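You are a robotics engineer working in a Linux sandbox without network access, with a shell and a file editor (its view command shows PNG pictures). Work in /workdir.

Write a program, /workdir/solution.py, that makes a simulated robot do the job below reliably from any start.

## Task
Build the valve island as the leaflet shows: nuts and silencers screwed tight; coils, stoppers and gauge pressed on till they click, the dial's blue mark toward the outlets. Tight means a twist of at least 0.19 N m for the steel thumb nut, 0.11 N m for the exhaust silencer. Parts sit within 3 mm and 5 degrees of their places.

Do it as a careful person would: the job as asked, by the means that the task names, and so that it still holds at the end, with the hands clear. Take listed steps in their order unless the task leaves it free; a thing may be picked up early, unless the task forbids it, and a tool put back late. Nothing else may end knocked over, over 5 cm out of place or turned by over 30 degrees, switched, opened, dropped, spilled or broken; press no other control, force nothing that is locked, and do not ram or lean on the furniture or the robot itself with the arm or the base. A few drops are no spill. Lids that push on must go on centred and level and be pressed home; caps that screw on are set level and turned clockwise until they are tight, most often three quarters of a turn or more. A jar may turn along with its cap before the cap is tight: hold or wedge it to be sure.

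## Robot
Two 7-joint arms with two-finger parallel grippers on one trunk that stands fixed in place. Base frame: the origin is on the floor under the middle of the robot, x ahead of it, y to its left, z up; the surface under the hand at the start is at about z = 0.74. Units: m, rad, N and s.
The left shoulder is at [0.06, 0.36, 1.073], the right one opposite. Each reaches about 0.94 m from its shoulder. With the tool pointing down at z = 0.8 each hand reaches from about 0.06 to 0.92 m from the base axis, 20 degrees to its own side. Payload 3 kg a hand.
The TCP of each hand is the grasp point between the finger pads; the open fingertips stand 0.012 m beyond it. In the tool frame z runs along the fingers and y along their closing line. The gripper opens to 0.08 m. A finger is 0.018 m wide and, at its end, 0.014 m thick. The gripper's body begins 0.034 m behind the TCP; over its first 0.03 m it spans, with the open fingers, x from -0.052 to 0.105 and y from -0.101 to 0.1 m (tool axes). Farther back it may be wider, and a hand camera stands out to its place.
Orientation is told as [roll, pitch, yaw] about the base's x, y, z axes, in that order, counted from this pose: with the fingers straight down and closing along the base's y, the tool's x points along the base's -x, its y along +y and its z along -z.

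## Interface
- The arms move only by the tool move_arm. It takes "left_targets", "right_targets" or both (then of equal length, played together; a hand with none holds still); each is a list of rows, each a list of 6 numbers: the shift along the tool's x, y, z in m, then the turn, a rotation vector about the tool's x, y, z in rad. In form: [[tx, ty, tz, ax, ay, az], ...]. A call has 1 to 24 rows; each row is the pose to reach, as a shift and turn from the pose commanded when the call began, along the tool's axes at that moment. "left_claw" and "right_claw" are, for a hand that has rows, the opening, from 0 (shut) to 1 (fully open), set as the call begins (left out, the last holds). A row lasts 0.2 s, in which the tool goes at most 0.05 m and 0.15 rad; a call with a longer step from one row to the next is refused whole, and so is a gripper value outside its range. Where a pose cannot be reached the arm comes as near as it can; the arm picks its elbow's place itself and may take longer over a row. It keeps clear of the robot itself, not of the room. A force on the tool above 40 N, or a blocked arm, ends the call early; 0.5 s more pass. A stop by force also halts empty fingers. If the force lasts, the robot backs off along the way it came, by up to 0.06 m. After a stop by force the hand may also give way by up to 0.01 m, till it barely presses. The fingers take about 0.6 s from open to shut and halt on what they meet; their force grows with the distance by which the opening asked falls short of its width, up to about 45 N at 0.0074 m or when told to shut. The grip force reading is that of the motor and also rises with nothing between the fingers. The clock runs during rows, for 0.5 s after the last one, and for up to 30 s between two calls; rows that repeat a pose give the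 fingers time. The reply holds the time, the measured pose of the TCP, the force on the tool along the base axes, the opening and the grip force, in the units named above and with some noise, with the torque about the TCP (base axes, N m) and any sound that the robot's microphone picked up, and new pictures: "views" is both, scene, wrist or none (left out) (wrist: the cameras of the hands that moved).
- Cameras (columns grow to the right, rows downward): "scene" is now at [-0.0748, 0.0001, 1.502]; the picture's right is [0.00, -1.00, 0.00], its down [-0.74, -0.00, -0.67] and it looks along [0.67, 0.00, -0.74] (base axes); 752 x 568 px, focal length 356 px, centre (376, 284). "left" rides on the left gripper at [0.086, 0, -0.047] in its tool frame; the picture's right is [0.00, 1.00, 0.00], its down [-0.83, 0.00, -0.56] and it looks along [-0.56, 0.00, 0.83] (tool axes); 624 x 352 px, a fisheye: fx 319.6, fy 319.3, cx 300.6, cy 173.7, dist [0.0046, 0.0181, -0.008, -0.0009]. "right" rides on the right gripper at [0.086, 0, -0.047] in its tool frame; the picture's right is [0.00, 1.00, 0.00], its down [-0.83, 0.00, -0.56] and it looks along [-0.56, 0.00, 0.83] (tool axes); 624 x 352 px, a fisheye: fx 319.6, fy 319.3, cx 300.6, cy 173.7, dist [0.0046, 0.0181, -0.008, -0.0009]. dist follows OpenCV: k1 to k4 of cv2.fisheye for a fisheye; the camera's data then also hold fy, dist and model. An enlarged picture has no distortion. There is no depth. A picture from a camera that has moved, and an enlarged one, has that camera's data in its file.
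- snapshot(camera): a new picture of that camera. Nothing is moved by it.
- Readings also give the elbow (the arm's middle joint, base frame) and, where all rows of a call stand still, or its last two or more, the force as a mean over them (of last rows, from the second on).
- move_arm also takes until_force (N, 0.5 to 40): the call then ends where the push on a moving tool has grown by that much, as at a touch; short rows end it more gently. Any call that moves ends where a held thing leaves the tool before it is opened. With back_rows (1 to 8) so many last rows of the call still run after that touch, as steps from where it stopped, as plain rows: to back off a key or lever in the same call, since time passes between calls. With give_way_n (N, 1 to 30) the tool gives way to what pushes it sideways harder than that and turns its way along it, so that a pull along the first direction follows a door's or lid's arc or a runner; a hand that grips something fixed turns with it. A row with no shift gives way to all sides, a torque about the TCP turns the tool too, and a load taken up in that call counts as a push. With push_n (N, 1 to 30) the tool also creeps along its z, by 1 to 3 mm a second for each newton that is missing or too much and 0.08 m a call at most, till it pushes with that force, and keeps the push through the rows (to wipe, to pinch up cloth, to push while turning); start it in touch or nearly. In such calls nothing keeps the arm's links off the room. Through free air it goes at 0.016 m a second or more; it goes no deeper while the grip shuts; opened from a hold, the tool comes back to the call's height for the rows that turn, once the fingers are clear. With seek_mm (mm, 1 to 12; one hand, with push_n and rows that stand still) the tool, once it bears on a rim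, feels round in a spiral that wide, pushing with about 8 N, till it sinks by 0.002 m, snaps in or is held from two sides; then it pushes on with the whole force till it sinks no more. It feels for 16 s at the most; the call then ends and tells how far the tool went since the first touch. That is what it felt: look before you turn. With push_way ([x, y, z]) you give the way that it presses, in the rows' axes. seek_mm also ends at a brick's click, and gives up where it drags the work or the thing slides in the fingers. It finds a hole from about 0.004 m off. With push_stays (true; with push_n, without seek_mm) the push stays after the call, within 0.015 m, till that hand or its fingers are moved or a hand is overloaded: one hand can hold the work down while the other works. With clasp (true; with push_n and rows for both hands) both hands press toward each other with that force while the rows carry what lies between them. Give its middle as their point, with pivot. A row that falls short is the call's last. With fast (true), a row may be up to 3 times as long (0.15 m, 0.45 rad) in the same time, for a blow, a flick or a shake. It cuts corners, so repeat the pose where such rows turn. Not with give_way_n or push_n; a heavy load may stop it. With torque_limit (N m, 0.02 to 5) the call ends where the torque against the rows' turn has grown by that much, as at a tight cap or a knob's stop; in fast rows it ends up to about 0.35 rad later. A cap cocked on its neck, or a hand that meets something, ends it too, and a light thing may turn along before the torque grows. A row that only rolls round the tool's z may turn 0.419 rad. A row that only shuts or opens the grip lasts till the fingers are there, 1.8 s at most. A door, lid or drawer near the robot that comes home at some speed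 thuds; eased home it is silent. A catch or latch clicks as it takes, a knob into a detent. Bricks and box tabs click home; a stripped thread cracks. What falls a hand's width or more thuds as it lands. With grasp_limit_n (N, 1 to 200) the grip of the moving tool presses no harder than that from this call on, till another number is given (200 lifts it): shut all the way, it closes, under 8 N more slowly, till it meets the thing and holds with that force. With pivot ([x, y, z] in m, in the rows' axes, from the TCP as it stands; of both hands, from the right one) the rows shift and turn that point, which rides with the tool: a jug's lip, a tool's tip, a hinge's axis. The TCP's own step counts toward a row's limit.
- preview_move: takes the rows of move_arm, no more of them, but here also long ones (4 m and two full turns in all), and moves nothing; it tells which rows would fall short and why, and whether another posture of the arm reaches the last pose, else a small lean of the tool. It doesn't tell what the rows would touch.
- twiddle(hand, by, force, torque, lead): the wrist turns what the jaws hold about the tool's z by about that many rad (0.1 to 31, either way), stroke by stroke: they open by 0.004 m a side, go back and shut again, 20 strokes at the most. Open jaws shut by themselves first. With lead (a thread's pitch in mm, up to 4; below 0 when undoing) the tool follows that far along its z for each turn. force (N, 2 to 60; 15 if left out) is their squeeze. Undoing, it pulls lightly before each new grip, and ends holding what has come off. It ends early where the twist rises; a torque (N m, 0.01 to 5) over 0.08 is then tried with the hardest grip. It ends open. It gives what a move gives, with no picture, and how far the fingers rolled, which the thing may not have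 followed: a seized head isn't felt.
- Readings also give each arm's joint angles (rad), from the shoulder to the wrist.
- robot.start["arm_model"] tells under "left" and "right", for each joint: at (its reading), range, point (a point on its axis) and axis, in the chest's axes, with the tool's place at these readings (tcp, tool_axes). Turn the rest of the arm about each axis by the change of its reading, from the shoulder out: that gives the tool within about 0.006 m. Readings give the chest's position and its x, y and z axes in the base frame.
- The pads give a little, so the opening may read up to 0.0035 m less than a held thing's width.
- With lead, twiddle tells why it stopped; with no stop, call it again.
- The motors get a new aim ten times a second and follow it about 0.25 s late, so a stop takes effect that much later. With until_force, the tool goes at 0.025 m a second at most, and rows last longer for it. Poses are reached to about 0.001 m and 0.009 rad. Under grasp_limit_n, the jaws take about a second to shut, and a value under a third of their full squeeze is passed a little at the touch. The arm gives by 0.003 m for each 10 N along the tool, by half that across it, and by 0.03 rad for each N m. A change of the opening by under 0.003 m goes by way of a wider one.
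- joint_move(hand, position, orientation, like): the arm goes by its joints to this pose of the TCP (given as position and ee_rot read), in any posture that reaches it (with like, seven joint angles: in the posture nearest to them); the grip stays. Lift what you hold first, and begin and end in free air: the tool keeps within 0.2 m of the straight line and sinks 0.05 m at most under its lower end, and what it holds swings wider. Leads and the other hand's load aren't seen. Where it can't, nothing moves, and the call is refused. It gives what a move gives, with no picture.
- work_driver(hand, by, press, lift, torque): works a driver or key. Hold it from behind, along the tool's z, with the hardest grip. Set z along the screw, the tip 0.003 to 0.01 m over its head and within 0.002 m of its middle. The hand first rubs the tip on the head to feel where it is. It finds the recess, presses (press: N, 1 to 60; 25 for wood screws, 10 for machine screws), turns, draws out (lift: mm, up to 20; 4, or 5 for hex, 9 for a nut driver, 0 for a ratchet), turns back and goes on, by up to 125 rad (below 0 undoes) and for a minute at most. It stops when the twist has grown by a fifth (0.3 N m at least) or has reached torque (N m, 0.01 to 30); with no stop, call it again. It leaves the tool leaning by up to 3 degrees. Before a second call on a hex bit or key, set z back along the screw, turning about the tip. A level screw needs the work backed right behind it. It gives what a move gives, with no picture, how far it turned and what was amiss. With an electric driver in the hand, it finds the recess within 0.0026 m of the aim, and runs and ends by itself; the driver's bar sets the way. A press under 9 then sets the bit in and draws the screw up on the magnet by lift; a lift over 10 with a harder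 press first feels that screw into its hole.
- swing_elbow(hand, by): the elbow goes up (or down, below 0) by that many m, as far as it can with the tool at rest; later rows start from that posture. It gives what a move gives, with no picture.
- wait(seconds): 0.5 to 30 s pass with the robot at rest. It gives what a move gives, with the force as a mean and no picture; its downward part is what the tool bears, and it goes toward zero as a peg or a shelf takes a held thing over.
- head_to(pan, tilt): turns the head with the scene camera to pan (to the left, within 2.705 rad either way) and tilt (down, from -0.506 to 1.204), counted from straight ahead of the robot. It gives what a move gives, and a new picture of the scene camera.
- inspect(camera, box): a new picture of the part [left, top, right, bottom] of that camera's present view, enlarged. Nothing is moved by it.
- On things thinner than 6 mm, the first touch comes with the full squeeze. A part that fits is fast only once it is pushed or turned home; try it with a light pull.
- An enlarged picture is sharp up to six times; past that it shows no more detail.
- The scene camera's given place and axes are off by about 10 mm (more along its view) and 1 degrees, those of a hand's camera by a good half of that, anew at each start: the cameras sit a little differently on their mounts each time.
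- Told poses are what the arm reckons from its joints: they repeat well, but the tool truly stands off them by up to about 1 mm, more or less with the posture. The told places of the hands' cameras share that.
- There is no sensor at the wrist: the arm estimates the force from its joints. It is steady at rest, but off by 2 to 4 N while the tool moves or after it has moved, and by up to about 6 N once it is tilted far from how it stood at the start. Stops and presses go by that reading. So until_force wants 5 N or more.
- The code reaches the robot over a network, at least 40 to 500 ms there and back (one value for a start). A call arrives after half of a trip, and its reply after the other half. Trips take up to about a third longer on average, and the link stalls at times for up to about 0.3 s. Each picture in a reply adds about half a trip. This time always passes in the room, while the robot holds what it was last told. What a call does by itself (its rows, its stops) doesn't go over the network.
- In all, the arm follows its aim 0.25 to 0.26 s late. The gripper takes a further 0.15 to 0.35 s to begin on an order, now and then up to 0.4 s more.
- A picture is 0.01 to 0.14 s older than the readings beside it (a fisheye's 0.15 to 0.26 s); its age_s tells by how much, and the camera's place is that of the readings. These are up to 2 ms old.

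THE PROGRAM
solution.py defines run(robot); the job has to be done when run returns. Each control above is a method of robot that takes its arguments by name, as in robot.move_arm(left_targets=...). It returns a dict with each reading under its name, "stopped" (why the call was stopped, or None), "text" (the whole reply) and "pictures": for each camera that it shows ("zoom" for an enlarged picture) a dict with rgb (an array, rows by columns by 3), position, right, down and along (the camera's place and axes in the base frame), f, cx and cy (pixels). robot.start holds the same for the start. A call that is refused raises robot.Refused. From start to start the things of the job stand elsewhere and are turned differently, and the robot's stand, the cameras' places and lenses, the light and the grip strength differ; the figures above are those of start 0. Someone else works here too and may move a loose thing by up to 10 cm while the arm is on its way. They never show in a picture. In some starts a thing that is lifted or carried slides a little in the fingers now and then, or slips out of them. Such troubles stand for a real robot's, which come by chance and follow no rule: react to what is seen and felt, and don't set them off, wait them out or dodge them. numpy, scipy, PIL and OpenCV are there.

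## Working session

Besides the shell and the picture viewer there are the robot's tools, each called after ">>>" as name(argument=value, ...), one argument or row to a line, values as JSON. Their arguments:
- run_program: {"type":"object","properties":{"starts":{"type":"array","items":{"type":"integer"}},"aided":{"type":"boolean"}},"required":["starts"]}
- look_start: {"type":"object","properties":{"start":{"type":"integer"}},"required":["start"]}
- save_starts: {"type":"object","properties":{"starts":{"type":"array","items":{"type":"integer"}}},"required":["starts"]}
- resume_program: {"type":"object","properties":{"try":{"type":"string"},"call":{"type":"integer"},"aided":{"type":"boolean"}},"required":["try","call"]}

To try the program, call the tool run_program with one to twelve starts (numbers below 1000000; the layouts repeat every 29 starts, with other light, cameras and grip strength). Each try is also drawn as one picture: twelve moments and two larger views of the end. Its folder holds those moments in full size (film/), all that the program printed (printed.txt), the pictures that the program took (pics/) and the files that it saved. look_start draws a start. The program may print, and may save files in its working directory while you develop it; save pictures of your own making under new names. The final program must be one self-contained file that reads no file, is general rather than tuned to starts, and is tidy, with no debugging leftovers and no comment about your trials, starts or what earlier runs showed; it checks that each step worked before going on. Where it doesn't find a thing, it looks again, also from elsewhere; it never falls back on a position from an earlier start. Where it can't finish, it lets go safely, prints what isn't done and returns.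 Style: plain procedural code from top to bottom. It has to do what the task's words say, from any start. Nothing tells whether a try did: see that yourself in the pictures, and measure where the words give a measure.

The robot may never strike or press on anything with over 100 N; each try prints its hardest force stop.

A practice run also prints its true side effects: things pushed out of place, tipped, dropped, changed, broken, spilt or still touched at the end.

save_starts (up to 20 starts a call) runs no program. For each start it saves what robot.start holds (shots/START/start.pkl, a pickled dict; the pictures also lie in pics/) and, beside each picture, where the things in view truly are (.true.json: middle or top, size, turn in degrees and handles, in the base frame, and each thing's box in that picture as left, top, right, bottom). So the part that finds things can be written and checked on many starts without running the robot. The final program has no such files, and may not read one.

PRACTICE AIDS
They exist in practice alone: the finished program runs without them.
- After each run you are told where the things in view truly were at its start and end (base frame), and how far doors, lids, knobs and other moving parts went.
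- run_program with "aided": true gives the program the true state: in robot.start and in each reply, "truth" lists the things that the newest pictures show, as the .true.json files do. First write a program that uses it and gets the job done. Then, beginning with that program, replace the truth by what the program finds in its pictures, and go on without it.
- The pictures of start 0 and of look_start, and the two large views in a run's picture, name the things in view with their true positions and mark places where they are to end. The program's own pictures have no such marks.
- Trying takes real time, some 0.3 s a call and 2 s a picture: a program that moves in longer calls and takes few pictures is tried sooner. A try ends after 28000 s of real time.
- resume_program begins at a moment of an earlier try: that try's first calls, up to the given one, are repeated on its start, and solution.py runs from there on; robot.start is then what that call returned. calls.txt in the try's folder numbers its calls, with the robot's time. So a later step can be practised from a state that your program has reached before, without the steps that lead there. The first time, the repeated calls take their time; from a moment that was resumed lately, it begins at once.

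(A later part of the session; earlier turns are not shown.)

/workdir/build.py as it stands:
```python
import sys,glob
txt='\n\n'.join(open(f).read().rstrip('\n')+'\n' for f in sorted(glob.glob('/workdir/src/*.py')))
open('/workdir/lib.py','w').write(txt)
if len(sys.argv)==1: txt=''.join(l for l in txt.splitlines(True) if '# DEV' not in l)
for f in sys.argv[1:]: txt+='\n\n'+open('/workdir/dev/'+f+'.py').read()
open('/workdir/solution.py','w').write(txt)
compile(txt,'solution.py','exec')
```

```bash
cd /workdir; sed -n '392,404p;586,656p' runs/020_start44/log.txt | sed -e 's/the force on the tool changed by as much as was asked//' | cut -c1-170
```

```text
[409 v80 977s r1670 c295] plan silencer right fit 0.43 [0.611, -0.4086, 0.7677] [  0.     0.   -31.6    0.    -0.    -7.26]
[410 v80 980s r1672 c295]    > move_arm [([-1.0, -0.3, -0.8], 0.07, 0.0)]
[411 v80 983s r1673 c295]    > move_arm [([-0.7, -0.5, -0.2], 0.12, 0.0)]
[412 v80 984s r1674 c295] shut silencer 0.02
[413 v80 986s r1677 c295] led 0.46 True True
[415 v81 990s r1684 c295] manifold right 0.77 [-0.56 -0.04  0.22  0.   -0.13  0.08]
[415 v81 990s r1685 c296]   slid? 0.25 0.3 [-1.09 -0.19  0.55 -0.    0.82 -0.  ]
[415 v81 990s r1685 c296]   slid? 0.25 0.08 [ -1.56  -0.     7.25  -0.   -14.83  -0.  ]
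[415 v81 990s r1685 c296] hold 0.25 0.25 [-0.01 -0.1   0.05  0.   -0.01 -0.  ]
[415 v81 990s r1685 c296] TROUBLE the picture does not show how the silencer sits in the fingers 
[416 v81 992s r1689 c297] led 0.02 True True
[418 v82 998s r1699 c298]   slid? 0.58 0.6 [ 0.26 -0.35 -0.4  -0.    0.15 -0.  ]
[418 v82 998s r1699 c298]   slid? 0.58 0.21 [-9.99  0.11  7.89 -0.   -2.3  -0.  ]
[584 v110 1357s r2258 c388] plan stopper left fit 1.84 [0.737, 0.0921, 0.752] [  0.     0.   -27.2   -0.    -0.   145.88]
[585 v110 1360s r2260 c388]    > move_arm [([0.3, -1.6, 0.3], 0.08, 0.1)]
[586 v110 1362s r2262 c388]    > move_arm [([1.2, -1.7, 0.8], 0.05, 0.1)]
[587 v110 1364s r2263 c388] shut stopper 0.0134
[588 v110 1366s r2264 c388] TROUBLE the stopper has left the fingers 
[590 v110 1369s r2267 c388] led 0.52 True True
[594 v113 1373s r2274 c389] manifold scene 0.79 [-0.85  1.47  0.    0.   -0.   -0.02]
[594 v113 1373s r2280 c393] led 0.01 True True
[596 v114 1381s r2289 c394] manifold right 0.68 [-0.59 -0.06  0.47 -0.13  0.34 -0.11]
[596 v114 1381s r2305 c404] led 0.17 True True
[598 v115 1395s r2316 c405] locate stopper [0.7916, -0.0795, 0.7528] 0:0.95/1.00/2.11 0:0.97/1.00/2.11 3:0.94/1.00/1.99 180:0.99/0.57/1.53
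[598 v115 1395s r2316 c405]   last view 0.95 1.0
[598 v115 1395s r2316 c405] change [ 0.38 -0.84 -0.05 -0.   -0.    0.  ]
[598 v115 1395s r2317 c406] led 0.05 True True
[600 v116 1401s r2326 c407] locate stopper [0.791, -0.0802, 0.7528] 0:-0.27/0.44/-1.98
[600 v116 1401s r2326 c407]   last view -1.0 0.06
[600 v116 1401s r2326 c407] TROUBLE the stopper is not where it was a moment ago 
[602 v116 1406s r2330 c407] led 0.25 True True
[606 v119 1410s r2340 c409] manifold scene 0.79 [ 1.06  0.11  0.    0.   -0.    0.12]
[606 v119 1410s r2363 c421] led 0.13 True True
[608 v120 1428s r2378 c422] locate stopper [0.72, -0.0935, 0.7528] 79:0.89/0.77/1.77 39:0.79/0.57/1.37 0:0.92/0.39/1.10 79:0.56/0.43/1.07
[608 v120 1428s r2378 c423]   last view 0.89 0.78
[608 v120 1428s r2378 c423] change [  0.23 -19.54  17.01 -78.77   1.     0.  ]
[608 v120 1428s r2382 c426] led 0.05 True True
[610 v121 1437s r2391 c428] locate stopper [0.7256, -0.0949, 0.7478] 88:0.91/0.88/1.89 88:0.92/0.88/1.88 89:0.93/0.87/1.87 90:0.56/0.34/0.94
[610 v121 1437s r2391 c428]   last view 0.93 0.87
[610 v121 1437s r2391 c428] change [-1.36 -0.08  1.37 -0.    9.08  0.11]
[610 v121 1437s r2395 c431] led 0.06 True True
[612 v122 1443s r2403 c432] locate stopper [0.7257, -0.0949, 0.7471] 88:0.92/0.87/1.89 88:0.93/0.87/1.87 71:0.71/0.45/1.18 180:0.79/0.34/0.96
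[612 v122 1443s r2403 c432]   last view 0.94 0.87
[612 v122 1443s r2403 c432] change [ 0.11  0.02 -0.13  0.   -0.64  0.07]
[612 v122 1443s r2403 c432] plan stopper right stage 7.83 [0.7257, -0.0949, 0.7471] [  9.2    2.36 -18.4   11.28 -89.49  11.28]
[613 v122 1446s r2405 c432]    > move_arm [([0.8, -0.4, -0.4], 0.27, 0.0)]
[614 v122 1448s r2407 c432]    > move_arm [([-0.4, -0.9, 0.2], 0.21, 0.1)]
[615 v122 1450s r2409 c432] shut stopper 0.0136
[616 v122 1452s r2411 c433] led 0.47 True True
[618 v123 1457s r2421 c433]   slid? 0.53 0.74 [-0.54  0.51 -0.36  0.    4.31  0.01]
[618 v123 1457s r2421 c433]   slid? 0.74 0.58 [-3.7   0.49  1.61  0.    0.65  0.  ]
[618 v123 1457s r2421 c433] hold 0.74 0.6 [-0.54  0.51 -0.36  0.    4.31  0.01]
[619 v123 1460s r2426 c434]    > move_arm [([-1.8, -0.6, 0.0], 0.24, 35.6)]
[620 v123 1462s r2428 c434]    > move_arm ['stopped in row 4 (right hand): ', ([-0.6, -0.5, 1.3], 0.16, 35.1)]
[622 v123 1465s r2433 c435] led 0.02 True True
[624 v123 1473s r2439 c435] led 0.03 True True
[626 v124 1478s r2446 c436] locate stopper [0.7979, 0.05, 0.7526] 82:0.89/0.84/1.84 18:0.88/0.54/1.26 180:0.98/0.40/0.99 82:0.55/0.38/0.96
[626 v124 1478s r2446 c436]   last view 0.89 0.84
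[626 v124 1478s r2446 c436] change [ -0.01  -3.29  17.99 -69.52  18.41   0.  ]
[626 v124 1478s r2451 c439] led 0.05 True True
[628 v125 1486s r2461 c441] locate stopper [0.8099, 0.0475, 0.7475] 91:0.85/0.97/1.97 85:0.85/0.88/1.87 53:0.56/0.32/1.07 180:0.70/0.28/0.97
[628 v125 1486s r2461 c441]   last view 0.74 1.0
[628 v125 1486s r2461 c441] change [ 2.25 -0.15  1.38  0.01 -8.6   0.02]
[628 v125 1486s r2462 c443] led 0.03 True True
[630 v126 1490s r2469 c445] locate stopper [0.8098, 0.0473, 0.7468] 91:0.81/0.98/1.98 90:0.81/0.97/1.97 31:0.55/0.28/1.00 180:0.69/0.26/0.98
[630 v126 1490s r2469 c445]   last view 0.65 1.0
[630 v126 1490s r2469 c445] change [ 0.06  0.05 -0.03 -0.01 -0.57 -0.03]
[630 v126 1490s r2469 c445] plan stopper left stage 5.75 [0.8098, 0.0474, 0.7469] [  4.44  -8.4  -22.8  -65.63  39.55 103.02]
[631 v126 1494s r2472 c445]    > move_arm [([1.6, -0.4, -1.7], 0.0, 0.1)]
[632 v126 1496s r2474 c445]    > move_arm [([0.1, -0.6, -0.7], 0.1, 0.0)]
[633 v126 1497s r2475 c445] shut stopper 0.0136
[634 v126 1499s r2477 c445] led 0.44 True True
[636 v127 1504s r2487 c446]   slid? 0.36 0.26 [-0.08 -0.06 -1.16  0.   -0.    0.  ]
[636 v127 1504s r2487 c446]   slid? 0.36 0.63 [-11.5   -0.03   6.9   -0.    -5.25  -0.  ]
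[636 v127 1504s r2487 c446] hold 0.63 0.83 [-11.5   -0.03   6.9   -0.    -5.25  -0.  ]
[637 v127 1507s r2491 c446]    > move_arm [([1.7, -1.4, -0.9], -0.21, 34.9)]
[638 v127 1509s r2493 c446]    > move_arm [([0.4, -0.6, -1.4], -0.09, 35.3)]
[638 v127 1509s r2493 c446] TROUBLE the stopper met no ground where it was to be set down 
[639 v127 1511s r2498 c448] led 0.2 True True
[642 v128 1519s r2511 c449]   slid? 0.22 0.95 [ 4.53  0.08  2.37 -0.   -6.71 -0.  ]
[642 v128 1519s r2511 c449]   slid? 0.95 0.51 [ -4.92   0.01  12.62  -0.   -12.54  -0.  ]
[642 v128 1519s r2511 c449] hold 0.95 0.65 [ 4.53  0.08  2.37 -0.   -6.71 -0.  ]
[643 v128 1522s r2515 c449]    > move_arm [([-0.4, -1.1, 0.1], 0.09, 35.4)]
[644 v128 1524s r2518 c449]    > move_arm ['stopped in row 6 (left hand): ', ([1.2, -1.2, 1.8], 0.01, 35.3)]
```

```bash
cd /workdir; cat src/e_look.py
```

```text
# ---------------------------------------------------------------- looking about

def nearest_hand(point):
    return min(HANDS, key=lambda hand: length((point - shoulder(hand))[:2]))


def viewpoints(hand, target, distances, leans, nods=(0,)):
    """Reachable, clear tool poses whose camera sees the target, with their joints and costs."""
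    yaw, lean, distance, nod = grid(circle(24), leans, distances, nods)
    poses = turn(z=yaw) @ turn(y=lean) @ DOWN
    eye = poses @ S.lens[hand].pose @ twist(S.mount[hand]) @ turn(x=nod)
    poses[:, :3, 3] = target - eye[:, :3, 3] - distance[:, None] * eye[:, :3, 2]
    chart()
    poses = poses[clearance(shift(z=-0.02) @ poses, hand_points(0.08, 0)) >= MARGINS[-1]]
    joints, cost = postures(hand, poses)
    good = cost < 2
    if not good.any():
        raise Trouble(f"the {hand} hand finds no place to look from")
    return poses[good], joints[good], cost[good]


def look_down_on(hand, target, distance, radius, next_joints=None):
    """A picture of the target by a hand's camera, from as steep above as is handy."""
    poses, joints, cost = viewpoints(hand, target, (distance, 1.3 * distance), (0, 0.3, 0.6, 0.85))
    eyes = poses @ S.lens[hand].pose
    detour = length(joints - (S.joints[hand] if next_joints is None else next_joints))
    best = np.argmin(cost + 6 * eyes[:, 2, 2] + 6 * length(eyes[:, :3, 3] - target) + 0.3 * detour)
    travel(hand, poses[best], joints[best], opening=0.06)
    return photograph(hand, target, radius)


def look_aslant(hand, target):
    """A close picture of the target from another side than the one that the hand's camera is on."""
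    poses, joints, cost = viewpoints(hand, target, (0.17, 0.22), (-0.3, 0, 0.3))
    novelty = length(poses[:, :3, 0] - S.tool[hand][:3, 0])
    distance = length((poses @ S.lens[hand].pose)[:, :3, 3] - target)
    best = np.argmin(cost - np.minimum(novelty, 1.3) + 10 * distance + 0.5 * S.random.random(len(cost)))
    travel(hand, poses[best], joints[best], opening=0.06)
    return photograph(hand, target, 0.09)


def calibration_views(hand):
    """Pictures of the manifold from places that differ as much as the arm allows."""
    target = moved(S.manifold.pose, np.array([[0, -20 * MM, 0]]))[0]
    poses, joints, cost = viewpoints(hand, target, (0.22, 0.28, 0.38), (-0.2, 0, 0.3, 0.6), (-0.15, 0.15))
    distance = length((poses @ S.lens[hand].pose)[:, :3, 3] - target)
    traits = np.c_[0.7 * poses[:, :3, 0], poses[:, :3, 2], 7 * distance]
    chosen = [int(np.argmin(cost + 4 * distance + length(poses[:, :3, 2] + UP) + poses[:, 0, 0]))]
    while len(chosen) < 5:
        novelty = length(traits[:, None] - traits[chosen]).min(1)
        chosen.append(int(np.argmax(novelty - 0.3 * cost - distance)))
    views = []
    for k in sorted(chosen, key=lambda k: -joints[k, 6]):
        travel(hand, poses[k], joints[k])
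        views.append(photograph(hand, target, 0.135))
    return views


def wide_view():
    """The whole bench as the head camera sees it, with the hands out of the way."""
    for hand in HANDS:
        park(hand)
    return photograph("scene", [0.68, 0.03, TABLE], 0.66)


def head_views():
    """The bench in three enlarged pictures of the head camera."""
    for hand in HANDS:
        park(hand)
    x, y = bench_middle()
    return [photograph("scene", [x, y + aside, TABLE], 0.31) for aside in (0.38, 0.01, -0.36)]


def follow_manifold():
    for part in fitted():
        part.pose = S.manifold.pose @ part.seat


def turn_head():
    """Let the head camera look another way, a little off its first."""
    pan, nod = S.robot.start["head pan, tilt"] + S.random.uniform(-0.12, 0.12, 2)
    reply = note(S.robot.head_to(pan=pan, tilt=nod))
    S.lens["scene"].pose = as_view("scene", reply["pictures"]["scene"]).told


def search_manifold(views):
    """Find the manifold in the head camera's views, or else with each hand's camera."""
    if find_manifold(views):
        return
    for hand, aside in zip(HANDS, (0.12, -0.12)):
        view = look_down_on(hand, np.r_[bench_middle() + [-0.08, aside], TABLE], 0.42, 0.25)
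        if hand not in S.white:
            balance([view])
        if find_manifold([view]):
            return
    raise Trouble("no camera shows the manifold")


def survey_bench():
    """Find the furniture of the bench and the manifold, and learn how the three cameras sit."""
    wide = wide_view()
    S.leaflet.pose = S.manifold.pose = S.mats[0].pose = S.mats[1].pose = None
    balance([wide])
    if not find_bench(wide):
        turn_head()
        raise Trouble("the head camera does not show the mats and the leaflet")
    search_manifold([wide])
    for hand in sorted(HANDS, key=lambda hand: hand == nearest_hand(S.manifold.pose[:3, 3])):
        if calibrate(calibration_views(hand)) < 0.6:
            raise Trouble(f"the {hand} camera's pictures of the manifold do not agree")
    views = [wide_view()] + head_views()
    if calibrate(views[::2]) < 0.5:
        raise Trouble("the head camera does not show the manifold where the hands saw it")
    find_bench(views[0])
    balance(views)
    for thing in S.mats + [S.leaflet]:
        refine(thing, views, 5 * LEVEL, (6, 4, 2))
    survey(views[1:])
    sweep(tuple(MAIN_PAINT))


def survey_again():
    """Forget where the loose things were, and find them anew."""
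    views = head_views()
    for part in loose():
        part.pose = None
    if not place_manifold(views[1], 6):
        search_manifold(views)
        place_manifold(views[1], 6)
    for mat in S.mats:
        maps = [clues(view, [mat]) for view in views]
        crowd = mat.pose @ twist(S.random.normal(size=(300, 6)) * 40 * LEVEL * MM_DEG * [1, 1, 1, 1, 1, 0.3])
        find = climb(mat.kind, crowd, 8 * LEVEL, views, maps)
        if find.share > share_of(mat, views, maps) + 0.1:
            mat.pose = find.pose
            refine(mat, views, 5 * LEVEL, (6, 4, 2))
    if S.doubted:
        target = middle_of(S.manifold)
        close = look_down_on(nearest_hand(target), target, 0.26, 0.14)
        place_manifold(close)
        survey([close])
        S.doubted = None
    survey(views)


def sweep(kinds, most_missing=0):
    """Search the bench with the hands' cameras for as long as too many parts of these kinds are missing."""
    for x, y in zip(*grid([0.12, -0.14], [0.42, 0.14, -0.14, -0.42])):
        if sum(part.pose is None and part.kind in kinds for part in loose()) > most_missing:
            target = np.r_[bench_middle() + [x, y], TABLE]
            survey([look_down_on(nearest_hand(target), target, 0.36, 0.2)])


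def place_manifold(view, doubt=3):
    """Fit the manifold, which is known to about the doubt (mm), to a view. Tells whether it is there."""
    before, close = S.manifold.pose, view.camera in HANDS
    best, most = before, 0.4
    for step in np.r_[0, 1.5 * doubt * MM * np.exp(1j * circle(6))]:
        S.manifold.pose = before @ shift(step.real, step.imag)
        for reaches in ((doubt + 1, 2), (1.2, 1)):
            follow_manifold()
            found = refine(S.manifold, [view], (doubt, doubt, 1 * close, 0.1 * close, 0.1 * close, doubt / 3), reaches)
        if found > most + 0.03 * bool(step):
            best, most = S.manifold.pose, found
        if most > 0.6:
            break
    log("manifold", view.camera, round(most, 2), untwist(inverse(before) @ best) / MM_DEG)  # DEV
    S.manifold.pose = frame(best[:3, 3]) @ turn(z=heading(best))
    follow_manifold()
    return best is not before


def locate(part, views):
    """Find a loose part anew, near where it was, in close views. Tells whether it is there."""
    before, spot, part.pose = part.pose, middle_of(part), None
    maps = [clues(view) for view in views]
    finds = guesses(part.kind, spot, views, maps, ground(), before)
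    log("locate", part.kind, spot, " ".join(f"{tilt(f.pose) / DEG:.0f}:{f.share:.2f}/{f.edges:.2f}/{f.worth:.2f}" for f in finds[:4]))  # DEV
    if not finds:
        return False
    part.pose, play = finds[0].pose, finds[0].play / 3
    refine(part, views, (2, 2, 1 if len(views) > 1 else 0.2, play, play, 4), (1.5, 1, 0.8))
    edges = refine(Thing(part.kind, part.pose), views[-1:], np.zeros(6), (1,), without=[part])
    share = share_of(part, views[-1:], maps[-1:])
    log("  last view", round(share, 2), round(edges, 2))  # DEV
    borne_out = convincing(finds[0].share, finds[0].edges) and share > 0.15 and edges > 0.3
    if not (borne_out or edges > 0.7 or convincing(share, edges)):
        part.pose = None
        return False
    change = inverse(part.pose) @ before
    spin = np.arctan2(change[1, 0] - change[0, 1], change[0, 0] + change[1, 1])
    if part.kind != "valve":
        part.pose = part.pose @ turn(z=np.pi * round(spin / np.pi) if part.kind == "bar" else spin)
    if part.kind == "gauge":
        part.pose = part.pose @ turn(z=mark_angle(part, views) or 0)
    return True


def shows(view, part):
    """Whether a view has the part whole, and its middle not hidden."""
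    eye, middle = eye_pose(view)[:3, 3], middle_of(part)
    depth = cast(bodies_in(view, [part]), eye, unit(middle - eye)[None])[0][0]
    return frames(view, part) and depth > length(middle - eye)


def review(view, skipped):
    """Check the other loose parts that a close view shows, and look there for those that are missing."""
    maps = [clues(view, loose())]
    for part in loose():
        if part is not skipped and part.pose is not None and shows(view, part):
            trial = Thing(part.kind, part.pose)
            edges = refine(trial, [view], 3 * LEVEL, (3, 1.5), without=[part])
            share = share_of(trial, [view], maps)
            if edges > 0.55 and convincing(share, edges) or not locate(part, [view]) and share > 0:
                part.pose = trial.pose
    survey([view])
```

```bash
cd /workdir; cat src/f_plan.py
```

```text
# ---------------------------------------------------------------- planning grips

# Per part (mm): the stretch of its height that the pads take, its width between the fingers for each turn of
# the hand about it, how far over its seat it first meets something, where it comes to rest there by itself,
# the radius of the ground that it needs to stand on, and the lean (degrees) from which it rights itself.
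PARTS = {
    "valve": SimpleNamespace(stretch=(8, 30), widths=(56, 24) * 2, entry=8.5, rest=0, stand=36, slack=8),
    "bar": SimpleNamespace(stretch=(0, 8), widths=(18,) * 2, entry=20, rest=0, stand=120, slack=0),
    "nut": SimpleNamespace(stretch=(13, 25), widths=(25,) * 24, entry=12, rest=7.5, stand=15, slack=12),
    "silencer": SimpleNamespace(stretch=(22, 38), widths=(20.6,) * 24, entry=9, rest=4, stand=11, slack=0),
    "coil": SimpleNamespace(stretch=(6, 24), widths=(24,) * 24, entry=16, rest=0, stand=17, slack=14),
    "stopper": SimpleNamespace(stretch=(11, 25), widths=(14.8,) * 24, entry=10, rest=0, stand=11, slack=0),
    "gauge": SimpleNamespace(stretch=(19, 35), widths=(40,) * 24, entry=10, rest=0, stand=11, slack=0),
}
VALVE_STEM = SimpleNamespace(stretch=(31, 45), widths=(9,) * 24)
STANDOFF, WIDE, NARROW = 45 * MM, 10 * MM, 6 * MM


@dataclass
class Plan:
    """How a hand takes a part (the tool's pose in the part's frame), and where to: a seat, a spot, or pushed away."""
    hand: str
    grip: np.ndarray
    width: float
    cost: float
    joints: np.ndarray
    end_joints: np.ndarray = None
    seat: np.ndarray = None
    spot: np.ndarray = None
    push: np.ndarray = None


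def grips(part, pitches, by_stem=False):
    """Tool poses in a part's frame, as (turns about the part, forms of grip), with their widths and costs."""
    data = VALVE_STEM if by_stem else PARTS[part.kind]
    low, high = np.array(data.stretch) * MM
    asides = (0,) if not any(pitches) else (-11, -9.5, -8, -4, 0, 4, 8, 9.5, 11)
    pitch, height, aside = grid(np.multiply(pitches, DEG), np.arange(low - 8 * MM, high + 10 * MM, 2.2 * MM),
                                np.multiply(asides, MM))
    forms = shift(aside, 0, height) @ turn(y=pitch) @ DOWN
    axis = moved(inverse(forms), np.outer(np.linspace(low, high, 21), UP))
    between = (abs(axis[..., 0]) < 8.5 * MM) & (abs(axis[..., 2] - 1.7 * MM) < 9 * MM)
    cover = between.mean(1) * max(1, (high - low) / 0.018)
    off_middle = abs((axis[..., 0] * between).sum(1)) / np.maximum(between.sum(1), 1)
    shallow = moved(inverse(forms), shape(part.kind).hull)[..., 2].min(1) > -0.03
    keep = shallow & (cover > (0.45 if any(pitches) else 0.25))
    if by_stem:
        keep &= moved(forms, np.array([[-9, 0, 12], [9, 0, 12]]) * MM)[..., 2].min(1) > low
    forms, cost = forms[keep], (2 * (1 - np.minimum(cover, 1)) + off_middle / 0.008)[keep]
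    if part.kind == "bar":
        forms = (shift(x=np.array([0, -0.04, 0.04]))[:, None] @ forms).reshape(-1, 4, 4)
        cost = np.add.outer([0, 1.5, 1.5], cost).ravel()
    yaws = circle(len(data.widths))
    if len(yaws) > 4:
        yaws = yaws + np.arctan2(part.pose[2, 1], part.pose[2, 0])
    poses = shift(y=STEM * MM * by_stem) @ turn(z=yaws)[:, None] @ forms
    widths, cost = np.broadcast_arrays(np.multiply(data.widths, MM)[:, None], cost)
    return poses, widths, cost


def room_cost(poses, widths, slack):
    """Cost of the hand's closeness to the charted things, sideways and below; infinite where it would touch."""
    cost = np.full(widths.shape, np.inf)
    for width in np.unique(widths):
        points = hand_points(width + slack, width)
        mine = (widths == width) & (poses[..., 2, 2] < -0.4)
        margin = clearance(shift(z=-1.2 * MM) @ poses[mine], points)
        mine[mine] = margin > 0
        cost[mine] = 2 / margin[margin > 0] + 0.8 * (clearance(shift(z=-3.5 * MM) @ poses[mine], points) == 0)
    return cost


def backed_off(poses):
    return poses @ shift(z=-STANDOFF)


def hovering(poses):
    return shift(z=0.06) @ poses


def reach_cost(hand, poses, cost, offset, most=300):
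    """Adds, for the cheapest poses, the cost of reaching them and of leaving them both ways.

    Also gives the joints for the offset, which is backed_off or hovering.
    """
    cost = np.where(length(poses[..., :3, 3] - 0.207 * poses[..., :3, 2] - shoulder(hand)) < 0.81, cost, np.inf)
    cost = cost + 4 * np.maximum(-poses[..., 1, 3] * np.sign(shoulder(hand)[1]), 0)
    total, joints = np.full(cost.shape, np.inf), np.zeros(cost.shape + (7,))
    best = np.argsort(cost, axis=None)[:min(most, np.isfinite(cost).sum())]
    if len(best):
        index = np.unravel_index(best, cost.shape)
        found, effort = postures(hand, poses[index])
        for leaving in sorted((backed_off, hovering), key=lambda way: way is offset):
            joints[index], reached = solve_from(hand, leaving(poses[index]), found)
            effort = np.where(reached & arm_is_clear(hand, joints[index]), effort, np.inf)
        total[index] = cost[index] + effort
    return total, joints


def taking_cost(part, hands, poses, widths, cost):
    """For each hand, the costs and joints of taking a part by these grips."""
    tools = part.pose @ poses
    chart(without=[part])
    cost = cost + room_cost(tools, widths, WIDE) + 3 * abs(tools[..., 2, 1]) + 0.1 * S.random.random(cost.shape)
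    costs = {}
    for hand in hands:
        total, joints = reach_cost(hand, tools, cost, backed_off, 600)
        costs[hand] = total + 0.05 * length(joints - S.joints[hand]), joints
    return costs


def plan_fitting(part, seat, hands=HANDS):
    """A hand and a grip that suit both where the part is and its seat, or None."""
    if seat is None or tilt(part.pose) > 40 * DEG:
        return None
    for pitches in [(0,)] if part.kind in SCREWS + ("bar",) else [(0,), (-20, -10, 10, 20)]:
        poses, widths, cost = grips(part, pitches)
        taking = taking_cost(part, hands, poses, widths, cost)
        tools = S.manifold.pose @ seat @ poses
        room = room_cost(tools, widths, NARROW) * (3 if part.kind in CLIPS else 1)
        room += 6 * abs(1 + tools[..., 2, 2]) ** 0.5
        plans = []
        for hand, (first, first_joints) in taking.items():
            second, second_joints = reach_cost(hand, tools, np.where(np.isinf(first).all(0), np.inf, room), hovering)
            second += wrist_cost(hand, second_joints) * (part.kind in SCREWS) / 3
            turned = np.broadcast_to(np.arange(len(poses))[:, None], first.shape)
            if part.kind not in ("valve", "gauge"):
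                turned = np.broadcast_to(np.argmin(second, 0), first.shape)
            total = first + np.take_along_axis(second, turned, 0)
            i, form = np.unravel_index(np.argmin(total), total.shape)
            j = turned[i, form]
            plans.append(Plan(hand, poses[i, form], widths[i, form], total[i, form], first_joints[i, form],
                              second_joints[j, form], seat=seat @ poses[j, form] @ inverse(poses[i, form])))
        best = min(plans, key=lambda plan: plan.cost)
        if np.isfinite(best.cost):
            return best
    return None


def free_spots(part, radius, hand):
    """Places with flat ground for this radius, and costs for crowding and for distance from a hand's shoulder."""
    chart(without=[part])
    spots = np.c_[bench_middle() + S.random.uniform([-0.27, -0.45], [0.12, 0.45], (20000, 2)), np.zeros(20000)]
    spots[:, 2] = S.heights[map_cell(spots)]

    def rises(radii):
        distance, angle = grid(radii, circle(20))
        ring = np.c_[distance * np.cos(angle), distance * np.sin(angle), 0 * angle]
        return S.heights[map_cell(spots[:, None] + ring)] - spots[:, 2:]

    spots = spots[(abs(rises(radius * np.array([0.3, 0.6, 1]))) < 0.02 * MM).all(1) & (spots[:, 2] < TABLE + 0.03)]
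    crowding = 12 * (rises(radius + np.array([0.008, 0.02, 0.035, 0.05, 0.08])) > 9 * MM).mean(1)
    distance = length((spots - shoulder(hand))[:, :2])
    return spots, crowding + 20 * np.maximum(abs(distance - 0.53) - 0.1, 0)


def plan_spot(part, seat, hand, poses, widths, cost, first_joints):
    """A free spot where a hand can set the part down, upright if it can, from one of these grips; or None.

    A part that rights itself may be let go a few degrees short of how it is to rest.
    """
    next_hand = nearest_hand((S.manifold.pose if seat is None else S.manifold.pose @ seat)[:3, 3])
    model, data, count = shape(part.kind), PARTS[part.kind], 8000
    lying = model.radius + 0.008
    for rest, slack, radius in ((0, data.slack, data.stand * MM), (90, 28, lying), (180, 0, lying)):
        spots, spot_cost = free_spots(part, radius, next_hand)
        if not len(spots):
            continue
        weights = np.exp(-spot_cost / 2) * np.where(spots[:, 2] > TABLE + MM, 4, 1)
        where = S.random.choice(len(spots), count, p=weights / weights.sum())
        spots, spot_cost, which = spots[where], spot_cost[where], S.random.integers(0, len(poses), count)
        short = slack * S.random.choice([0, 0, 0.25, 0.5, 0.75, 1], count)
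        leans = turn(y=(rest + short) * S.random.choice([-DEG, DEG], count))
        level_fingers = turn(z=np.arctan2(poses[which, 0, 1], poses[which, 1, 1]))
        targets = turn(z=S.random.uniform(0, 2 * np.pi, count)) @ leans @ level_fingers @ shift(*-model.middle)
        targets = frame(spots - np.outer(moved(targets, model.hull)[..., 2].min(1), UP)) @ targets
        tools = targets @ poses[which]
        head_outward = (targets[:, :3, 2] * unit((spots - shoulder(next_hand)) * [1, 1, 0])).sum(1)
        total = cost[which] + spot_cost + head_outward + 1.5 * (1 + tools[:, 2, 2]) + short / 4
        total += (spots[:, 2] > TABLE + MM) * (-1.5 if rest else 0.3)
        above_table = moved(tools, hand_points(0.03, 0.03)[::4])[..., 2].min(1) > TABLE + 1.5 * MM
        hopeful = np.argsort(np.where(above_table, total, np.inf))[:min(2500, above_table.sum())]
        total = total[hopeful] + room_cost(tools[hopeful], widths[which[hopeful]], WIDE)
        total, joints = reach_cost(hand, tools[hopeful], total, hovering, 400)
        if np.isfinite(total).any():
            best = np.argmin(total)
            k = hopeful[best]
            return Plan(hand, poses[which[k]], widths[which[k]], total[best] + rest ** 2 / 900,
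                        first_joints[which[k]], joints[best], spot=targets[k])
    return None


def plan_staging(part, seat, hands=HANDS):
    """A way to move a part to a better place, or to turn it toward upright, or None."""
    lean = 5 * round(tilt(part.pose) / DEG / 5)
    pitches = np.arange(-180, 180, 5)
    pitches = pitches[abs(abs(pitches) - lean) <= (15 if part.kind == "bar" else 60)]
    plans = []
    for by_stem in (False, True)[:1 + (part.kind == "valve")]:
        poses, widths, cost = grips(part, pitches, by_stem)
        if lean > 40:
            level = abs((part.pose @ poses[:, 0])[:, 2, 1]) < 0.3
            poses, widths, cost = poses[level], widths[level], cost[level]
        else:
            coarse = np.argsort(cost[0] + 4 * S.random.random(poses.shape[1]))[:300]
            poses, widths, cost = poses[:, coarse], widths[:, coarse], cost[:, coarse]
        for hand, (total, joints) in taking_cost(part, hands, poses, widths, cost + 2 * by_stem).items():
            able = np.isfinite(total)
            if able.any():
                plans.append(plan_spot(part, seat, hand, poses[able], widths[able], total[able], joints[able]))
    return min(filter(None, plans), key=lambda plan: plan.cost, default=None)


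def plan_push(part, seat, hands=HANDS):
    """A way to push a part toward open ground with the shut fingertips, whatever its seat; or None."""
    chart(without=[part])
    hull = moved(part.pose, shape(part.kind).hull)
    middle, floor, count = middle_of(part), hull[:, 2].min(), 20000
    ahead, aside, _ = turn(z=S.random.uniform(0, 2 * np.pi, count))[:, :3, :3].transpose(2, 0, 1)
    tools = turn(*S.random.normal(0, 0.3, (2, count))) @ turn(z=S.random.uniform(0, 2 * np.pi, count)) @ DOWN
    tips = moved(tools, box_points((-9, 9), (-15, 15), (-5, 12), 30))
    run_up = ((middle - hull[::5]) @ ahead.T).max(0) + (tips * ahead[:, None]).sum(2).max(1) + 3 * MM
    offside = S.random.uniform(-0.8, 0.8, count) * ((hull[::5] - middle) @ aside.T).max(0)
    tools[:, :3, 3] = middle - run_up[:, None] * ahead + offside[:, None] * aside
    tools[:, 2, 3] = floor + 5 * MM - tips[..., 2].min(1)
    pushes = S.random.uniform(0.02, 0.07, (count, 1)) * ahead
    ring = middle + 0.04 * turn(z=circle(24))[:, :3, 0]
    crowding = (S.heights[map_cell(ring + pushes[:, None])] > floor + 9 * MM).mean(1)
    cost = abs(offside) / 0.02 + 3 * (1 + tools[:, 2, 2]) + 8 * crowding - 30 * length(pushes)
    for share in np.linspace(0, 1, 8):
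        able = np.isfinite(cost)
        cost[able] += room_cost(frame(share * pushes[able]) @ tools[able], np.zeros(able.sum()), 0) / 8
        able = np.isfinite(cost)
        cost[able] += 3 * (S.heights[map_cell(hull[::5] + share * pushes[able, None])] > hull[::5, 2] + 2 * MM).mean(1)
    plans = []
    for hand in hands:
        total, joints = reach_cost(hand, tools, cost, backed_off)
        total, _ = reach_cost(hand, frame(pushes) @ tools, total, backed_off)
        best = np.argmin(total)
        if np.isfinite(total[best]):
            plans.append(Plan(hand, inverse(part.pose) @ tools[best], 0, total[best], joints[best], push=pushes[best]))
    return min(plans, key=lambda plan: plan.cost, default=None)


def plan_visit(part, poses, widths, cost):
    """The hand and the grip, among these, that get to a fitted part most easily."""
    plans = []
    for hand in HANDS:
        total, joints = reach_cost(hand, part.pose @ poses, cost, backed_off)
        total += 0.1 * length(joints - S.joints[hand]) + wrist_cost(hand, joints) * (part.kind in SCREWS)
        best = np.unravel_index(np.argmin(total), total.shape)
        plans.append(Plan(hand, poses[best], widths[best], total[best], joints[best]))
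    if np.isinf([plan.cost for plan in plans]).all():
        raise Trouble(f"no hand finds room to get at the {part.kind}")
    return min(plans, key=lambda plan: plan.cost)


def plan_turning(part, seat):
    """A hand and a grip that leave much room for turning a screw that stands in its seat."""
    poses, widths, cost = grips(part, (0,))
    chart(without=[part])
    room = room_cost(S.manifold.pose @ seat @ poses, widths, NARROW)
    cramped = 4 * np.isinf(room).mean(0) + sum(np.isinf(np.roll(room, k, 0)) for k in range(-4, 5)) / 4
    return plan_visit(part, poses, widths, cost + room + cramped)


def plan_pressing(part):
    """A hand, and its pose with the shut fingertips on top of a fitted part."""
    poses, widths = shift(z=shape(part.kind).height + 12 * MM) @ turn(z=circle(24)) @ DOWN, np.zeros(24)
    chart(without=[part])
    return plan_visit(part, poses, widths, 3 * room_cost(part.pose @ poses, widths, 0))


def plan_move(part, seat, hand):
    """A plan to fit a part in the seat or, if that cannot be done, to move it; with this hand if possible."""
    for planner in (plan_fitting, plan_staging, plan_push):
        if plan := planner(part, seat, [hand]) or planner(part, seat, [other_hand(hand)]):
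            return plan
    raise Trouble(f"no hand finds room to take the {part.kind}")


def shut_in(part):
    """Whether the island, once built up to this part's turn, would leave no room to take it."""
    last = max(k for k, (kind, _) in enumerate(SEATS) if kind == part.kind)
    things = S.things
    S.things = things + [Thing(kind, shift(z=5 * MM) @ S.manifold.pose @ seat) for kind, seat in SEATS[:last]]
    plan = plan_fitting(part, SEATS[last][1]) or plan_staging(part, None)
    S.things = things
    return plan is None
```

```bash
cd /workdir; python3 build.py; python3 lint.py; awk 'length>120' solution.py | wc -l; wc -l solution.py; grep -n "DEV\|open(\|pickle\|import \|log(" solution.py; grep -n "#" solution.py | grep -v "# ------" | cut -c1-170; grep -n -i "trial\b\|start [0-9]\|earlier\|tuned\|debug" solution.py | cut -c1-140; md5sum solution.py; cp solution.py /tmp/final_021.py
```

```text
unused top ['run'] dups []
plan_push unused {'seat'}
no docstring: []
2286 lines
0
2286 solution.py
11:from dataclasses import dataclass
12:from types import SimpleNamespace
14:import cv2
15:import numpy as np
16:from scipy.optimize import least_squares
17:from scipy.spatial.transform import Rotation
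456:    return np.log(cv2.resize(view.light, None, fx=0.5, fy=0.5, interpolation=cv2.INTER_AREA) + 0.004) / 2.2
641:    for paint, alike in likeness(np.log(colours + 0.004) / 2.2 - S.white[view.camera]).items():
893:        tone = np.log(sample(view.light, pixels_of(view, points).reshape(180, 27, 2)) + 0.004) / 2.2
26:# What is known during a run: the robot, its readings, the cameras and the things.
141:# The manifold's origin lies on its top face, amid the gaskets; +y points away from the outlets.
149:# The leaflet's steps: each part and its seat, which is the pose of its foot on the manifold.
157:WALLS = np.array([0.375, -0.68])  # back and right wall, from midway between the mats
159:# A part's origin is the middle of its foot; +z is up when it is fitted.
199:# Only its small orange dot tells a coil's top from its foot, so those spots count many times their area.
202:# Boxes (x, y, z, spacing of check points) round the hand's body, its camera and its flange, in the tool frame.
1515:# Per part (mm): the stretch of its height that the pads take, its width between the fingers for each turn of
1516:# the hand about it, how far over its seat it first meets something, where it comes to rest there by itself,
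1517:# the radius of the ground that it needs to stand on, and the lean (degrees) from which it rights itself.
2105:    S.latched = 0  # clips that have snapped, less those that have popped
2106:    S.mirages = []  # places where the head camera saw a part that was not there
2107:    S.doubted = None  # kind of part that may have been left standing in a seat
836:        trial = Thing(kind, pose)
837:        edges = refine(trial, views, (3, 3, 1 if play else 0.3, play / 3, play / 3, 5), (2.5, 1.5, 1))
838:        total, whole = evidence(kind, trial.pose[None], views, maps)
839:        results.append(SimpleNamespace(pose=trial.pose, edges=edges, total=total[0], play=play,
1505:            trial = Thing(part.kind, part.pose)
1506:            edges = refine(trial, [view], 3 * LEVEL, (3, 1.5), without=[part])
1507:            share = share_of(trial, [view], maps)
1509:                part.pose = trial.pose
1989:        trial = Thing(part.kind, S.manifold.pose @ seat @ shift(z=height))
1990:        edges = refine(trial, views, (0.5, 0.5, 1.5, 0.4, 0.4, 1), (2, 1.2, 1), without=[part])
1991:        worth = edges + max(share_of(trial, views, maps), 0) / 2 - 8 * abs(off_seat(trial, seat).height - expected)
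1993:            part.pose, best = trial.pose, worth
e23f2716bf7c5c586028cfe048ee15aa  solution.py
```

```bash
cd /workdir; df -h . | tail -1; du -sh runs
```

```text
/dev/vda        252G  7.0G   75G   9% /
5.5G	runs
```

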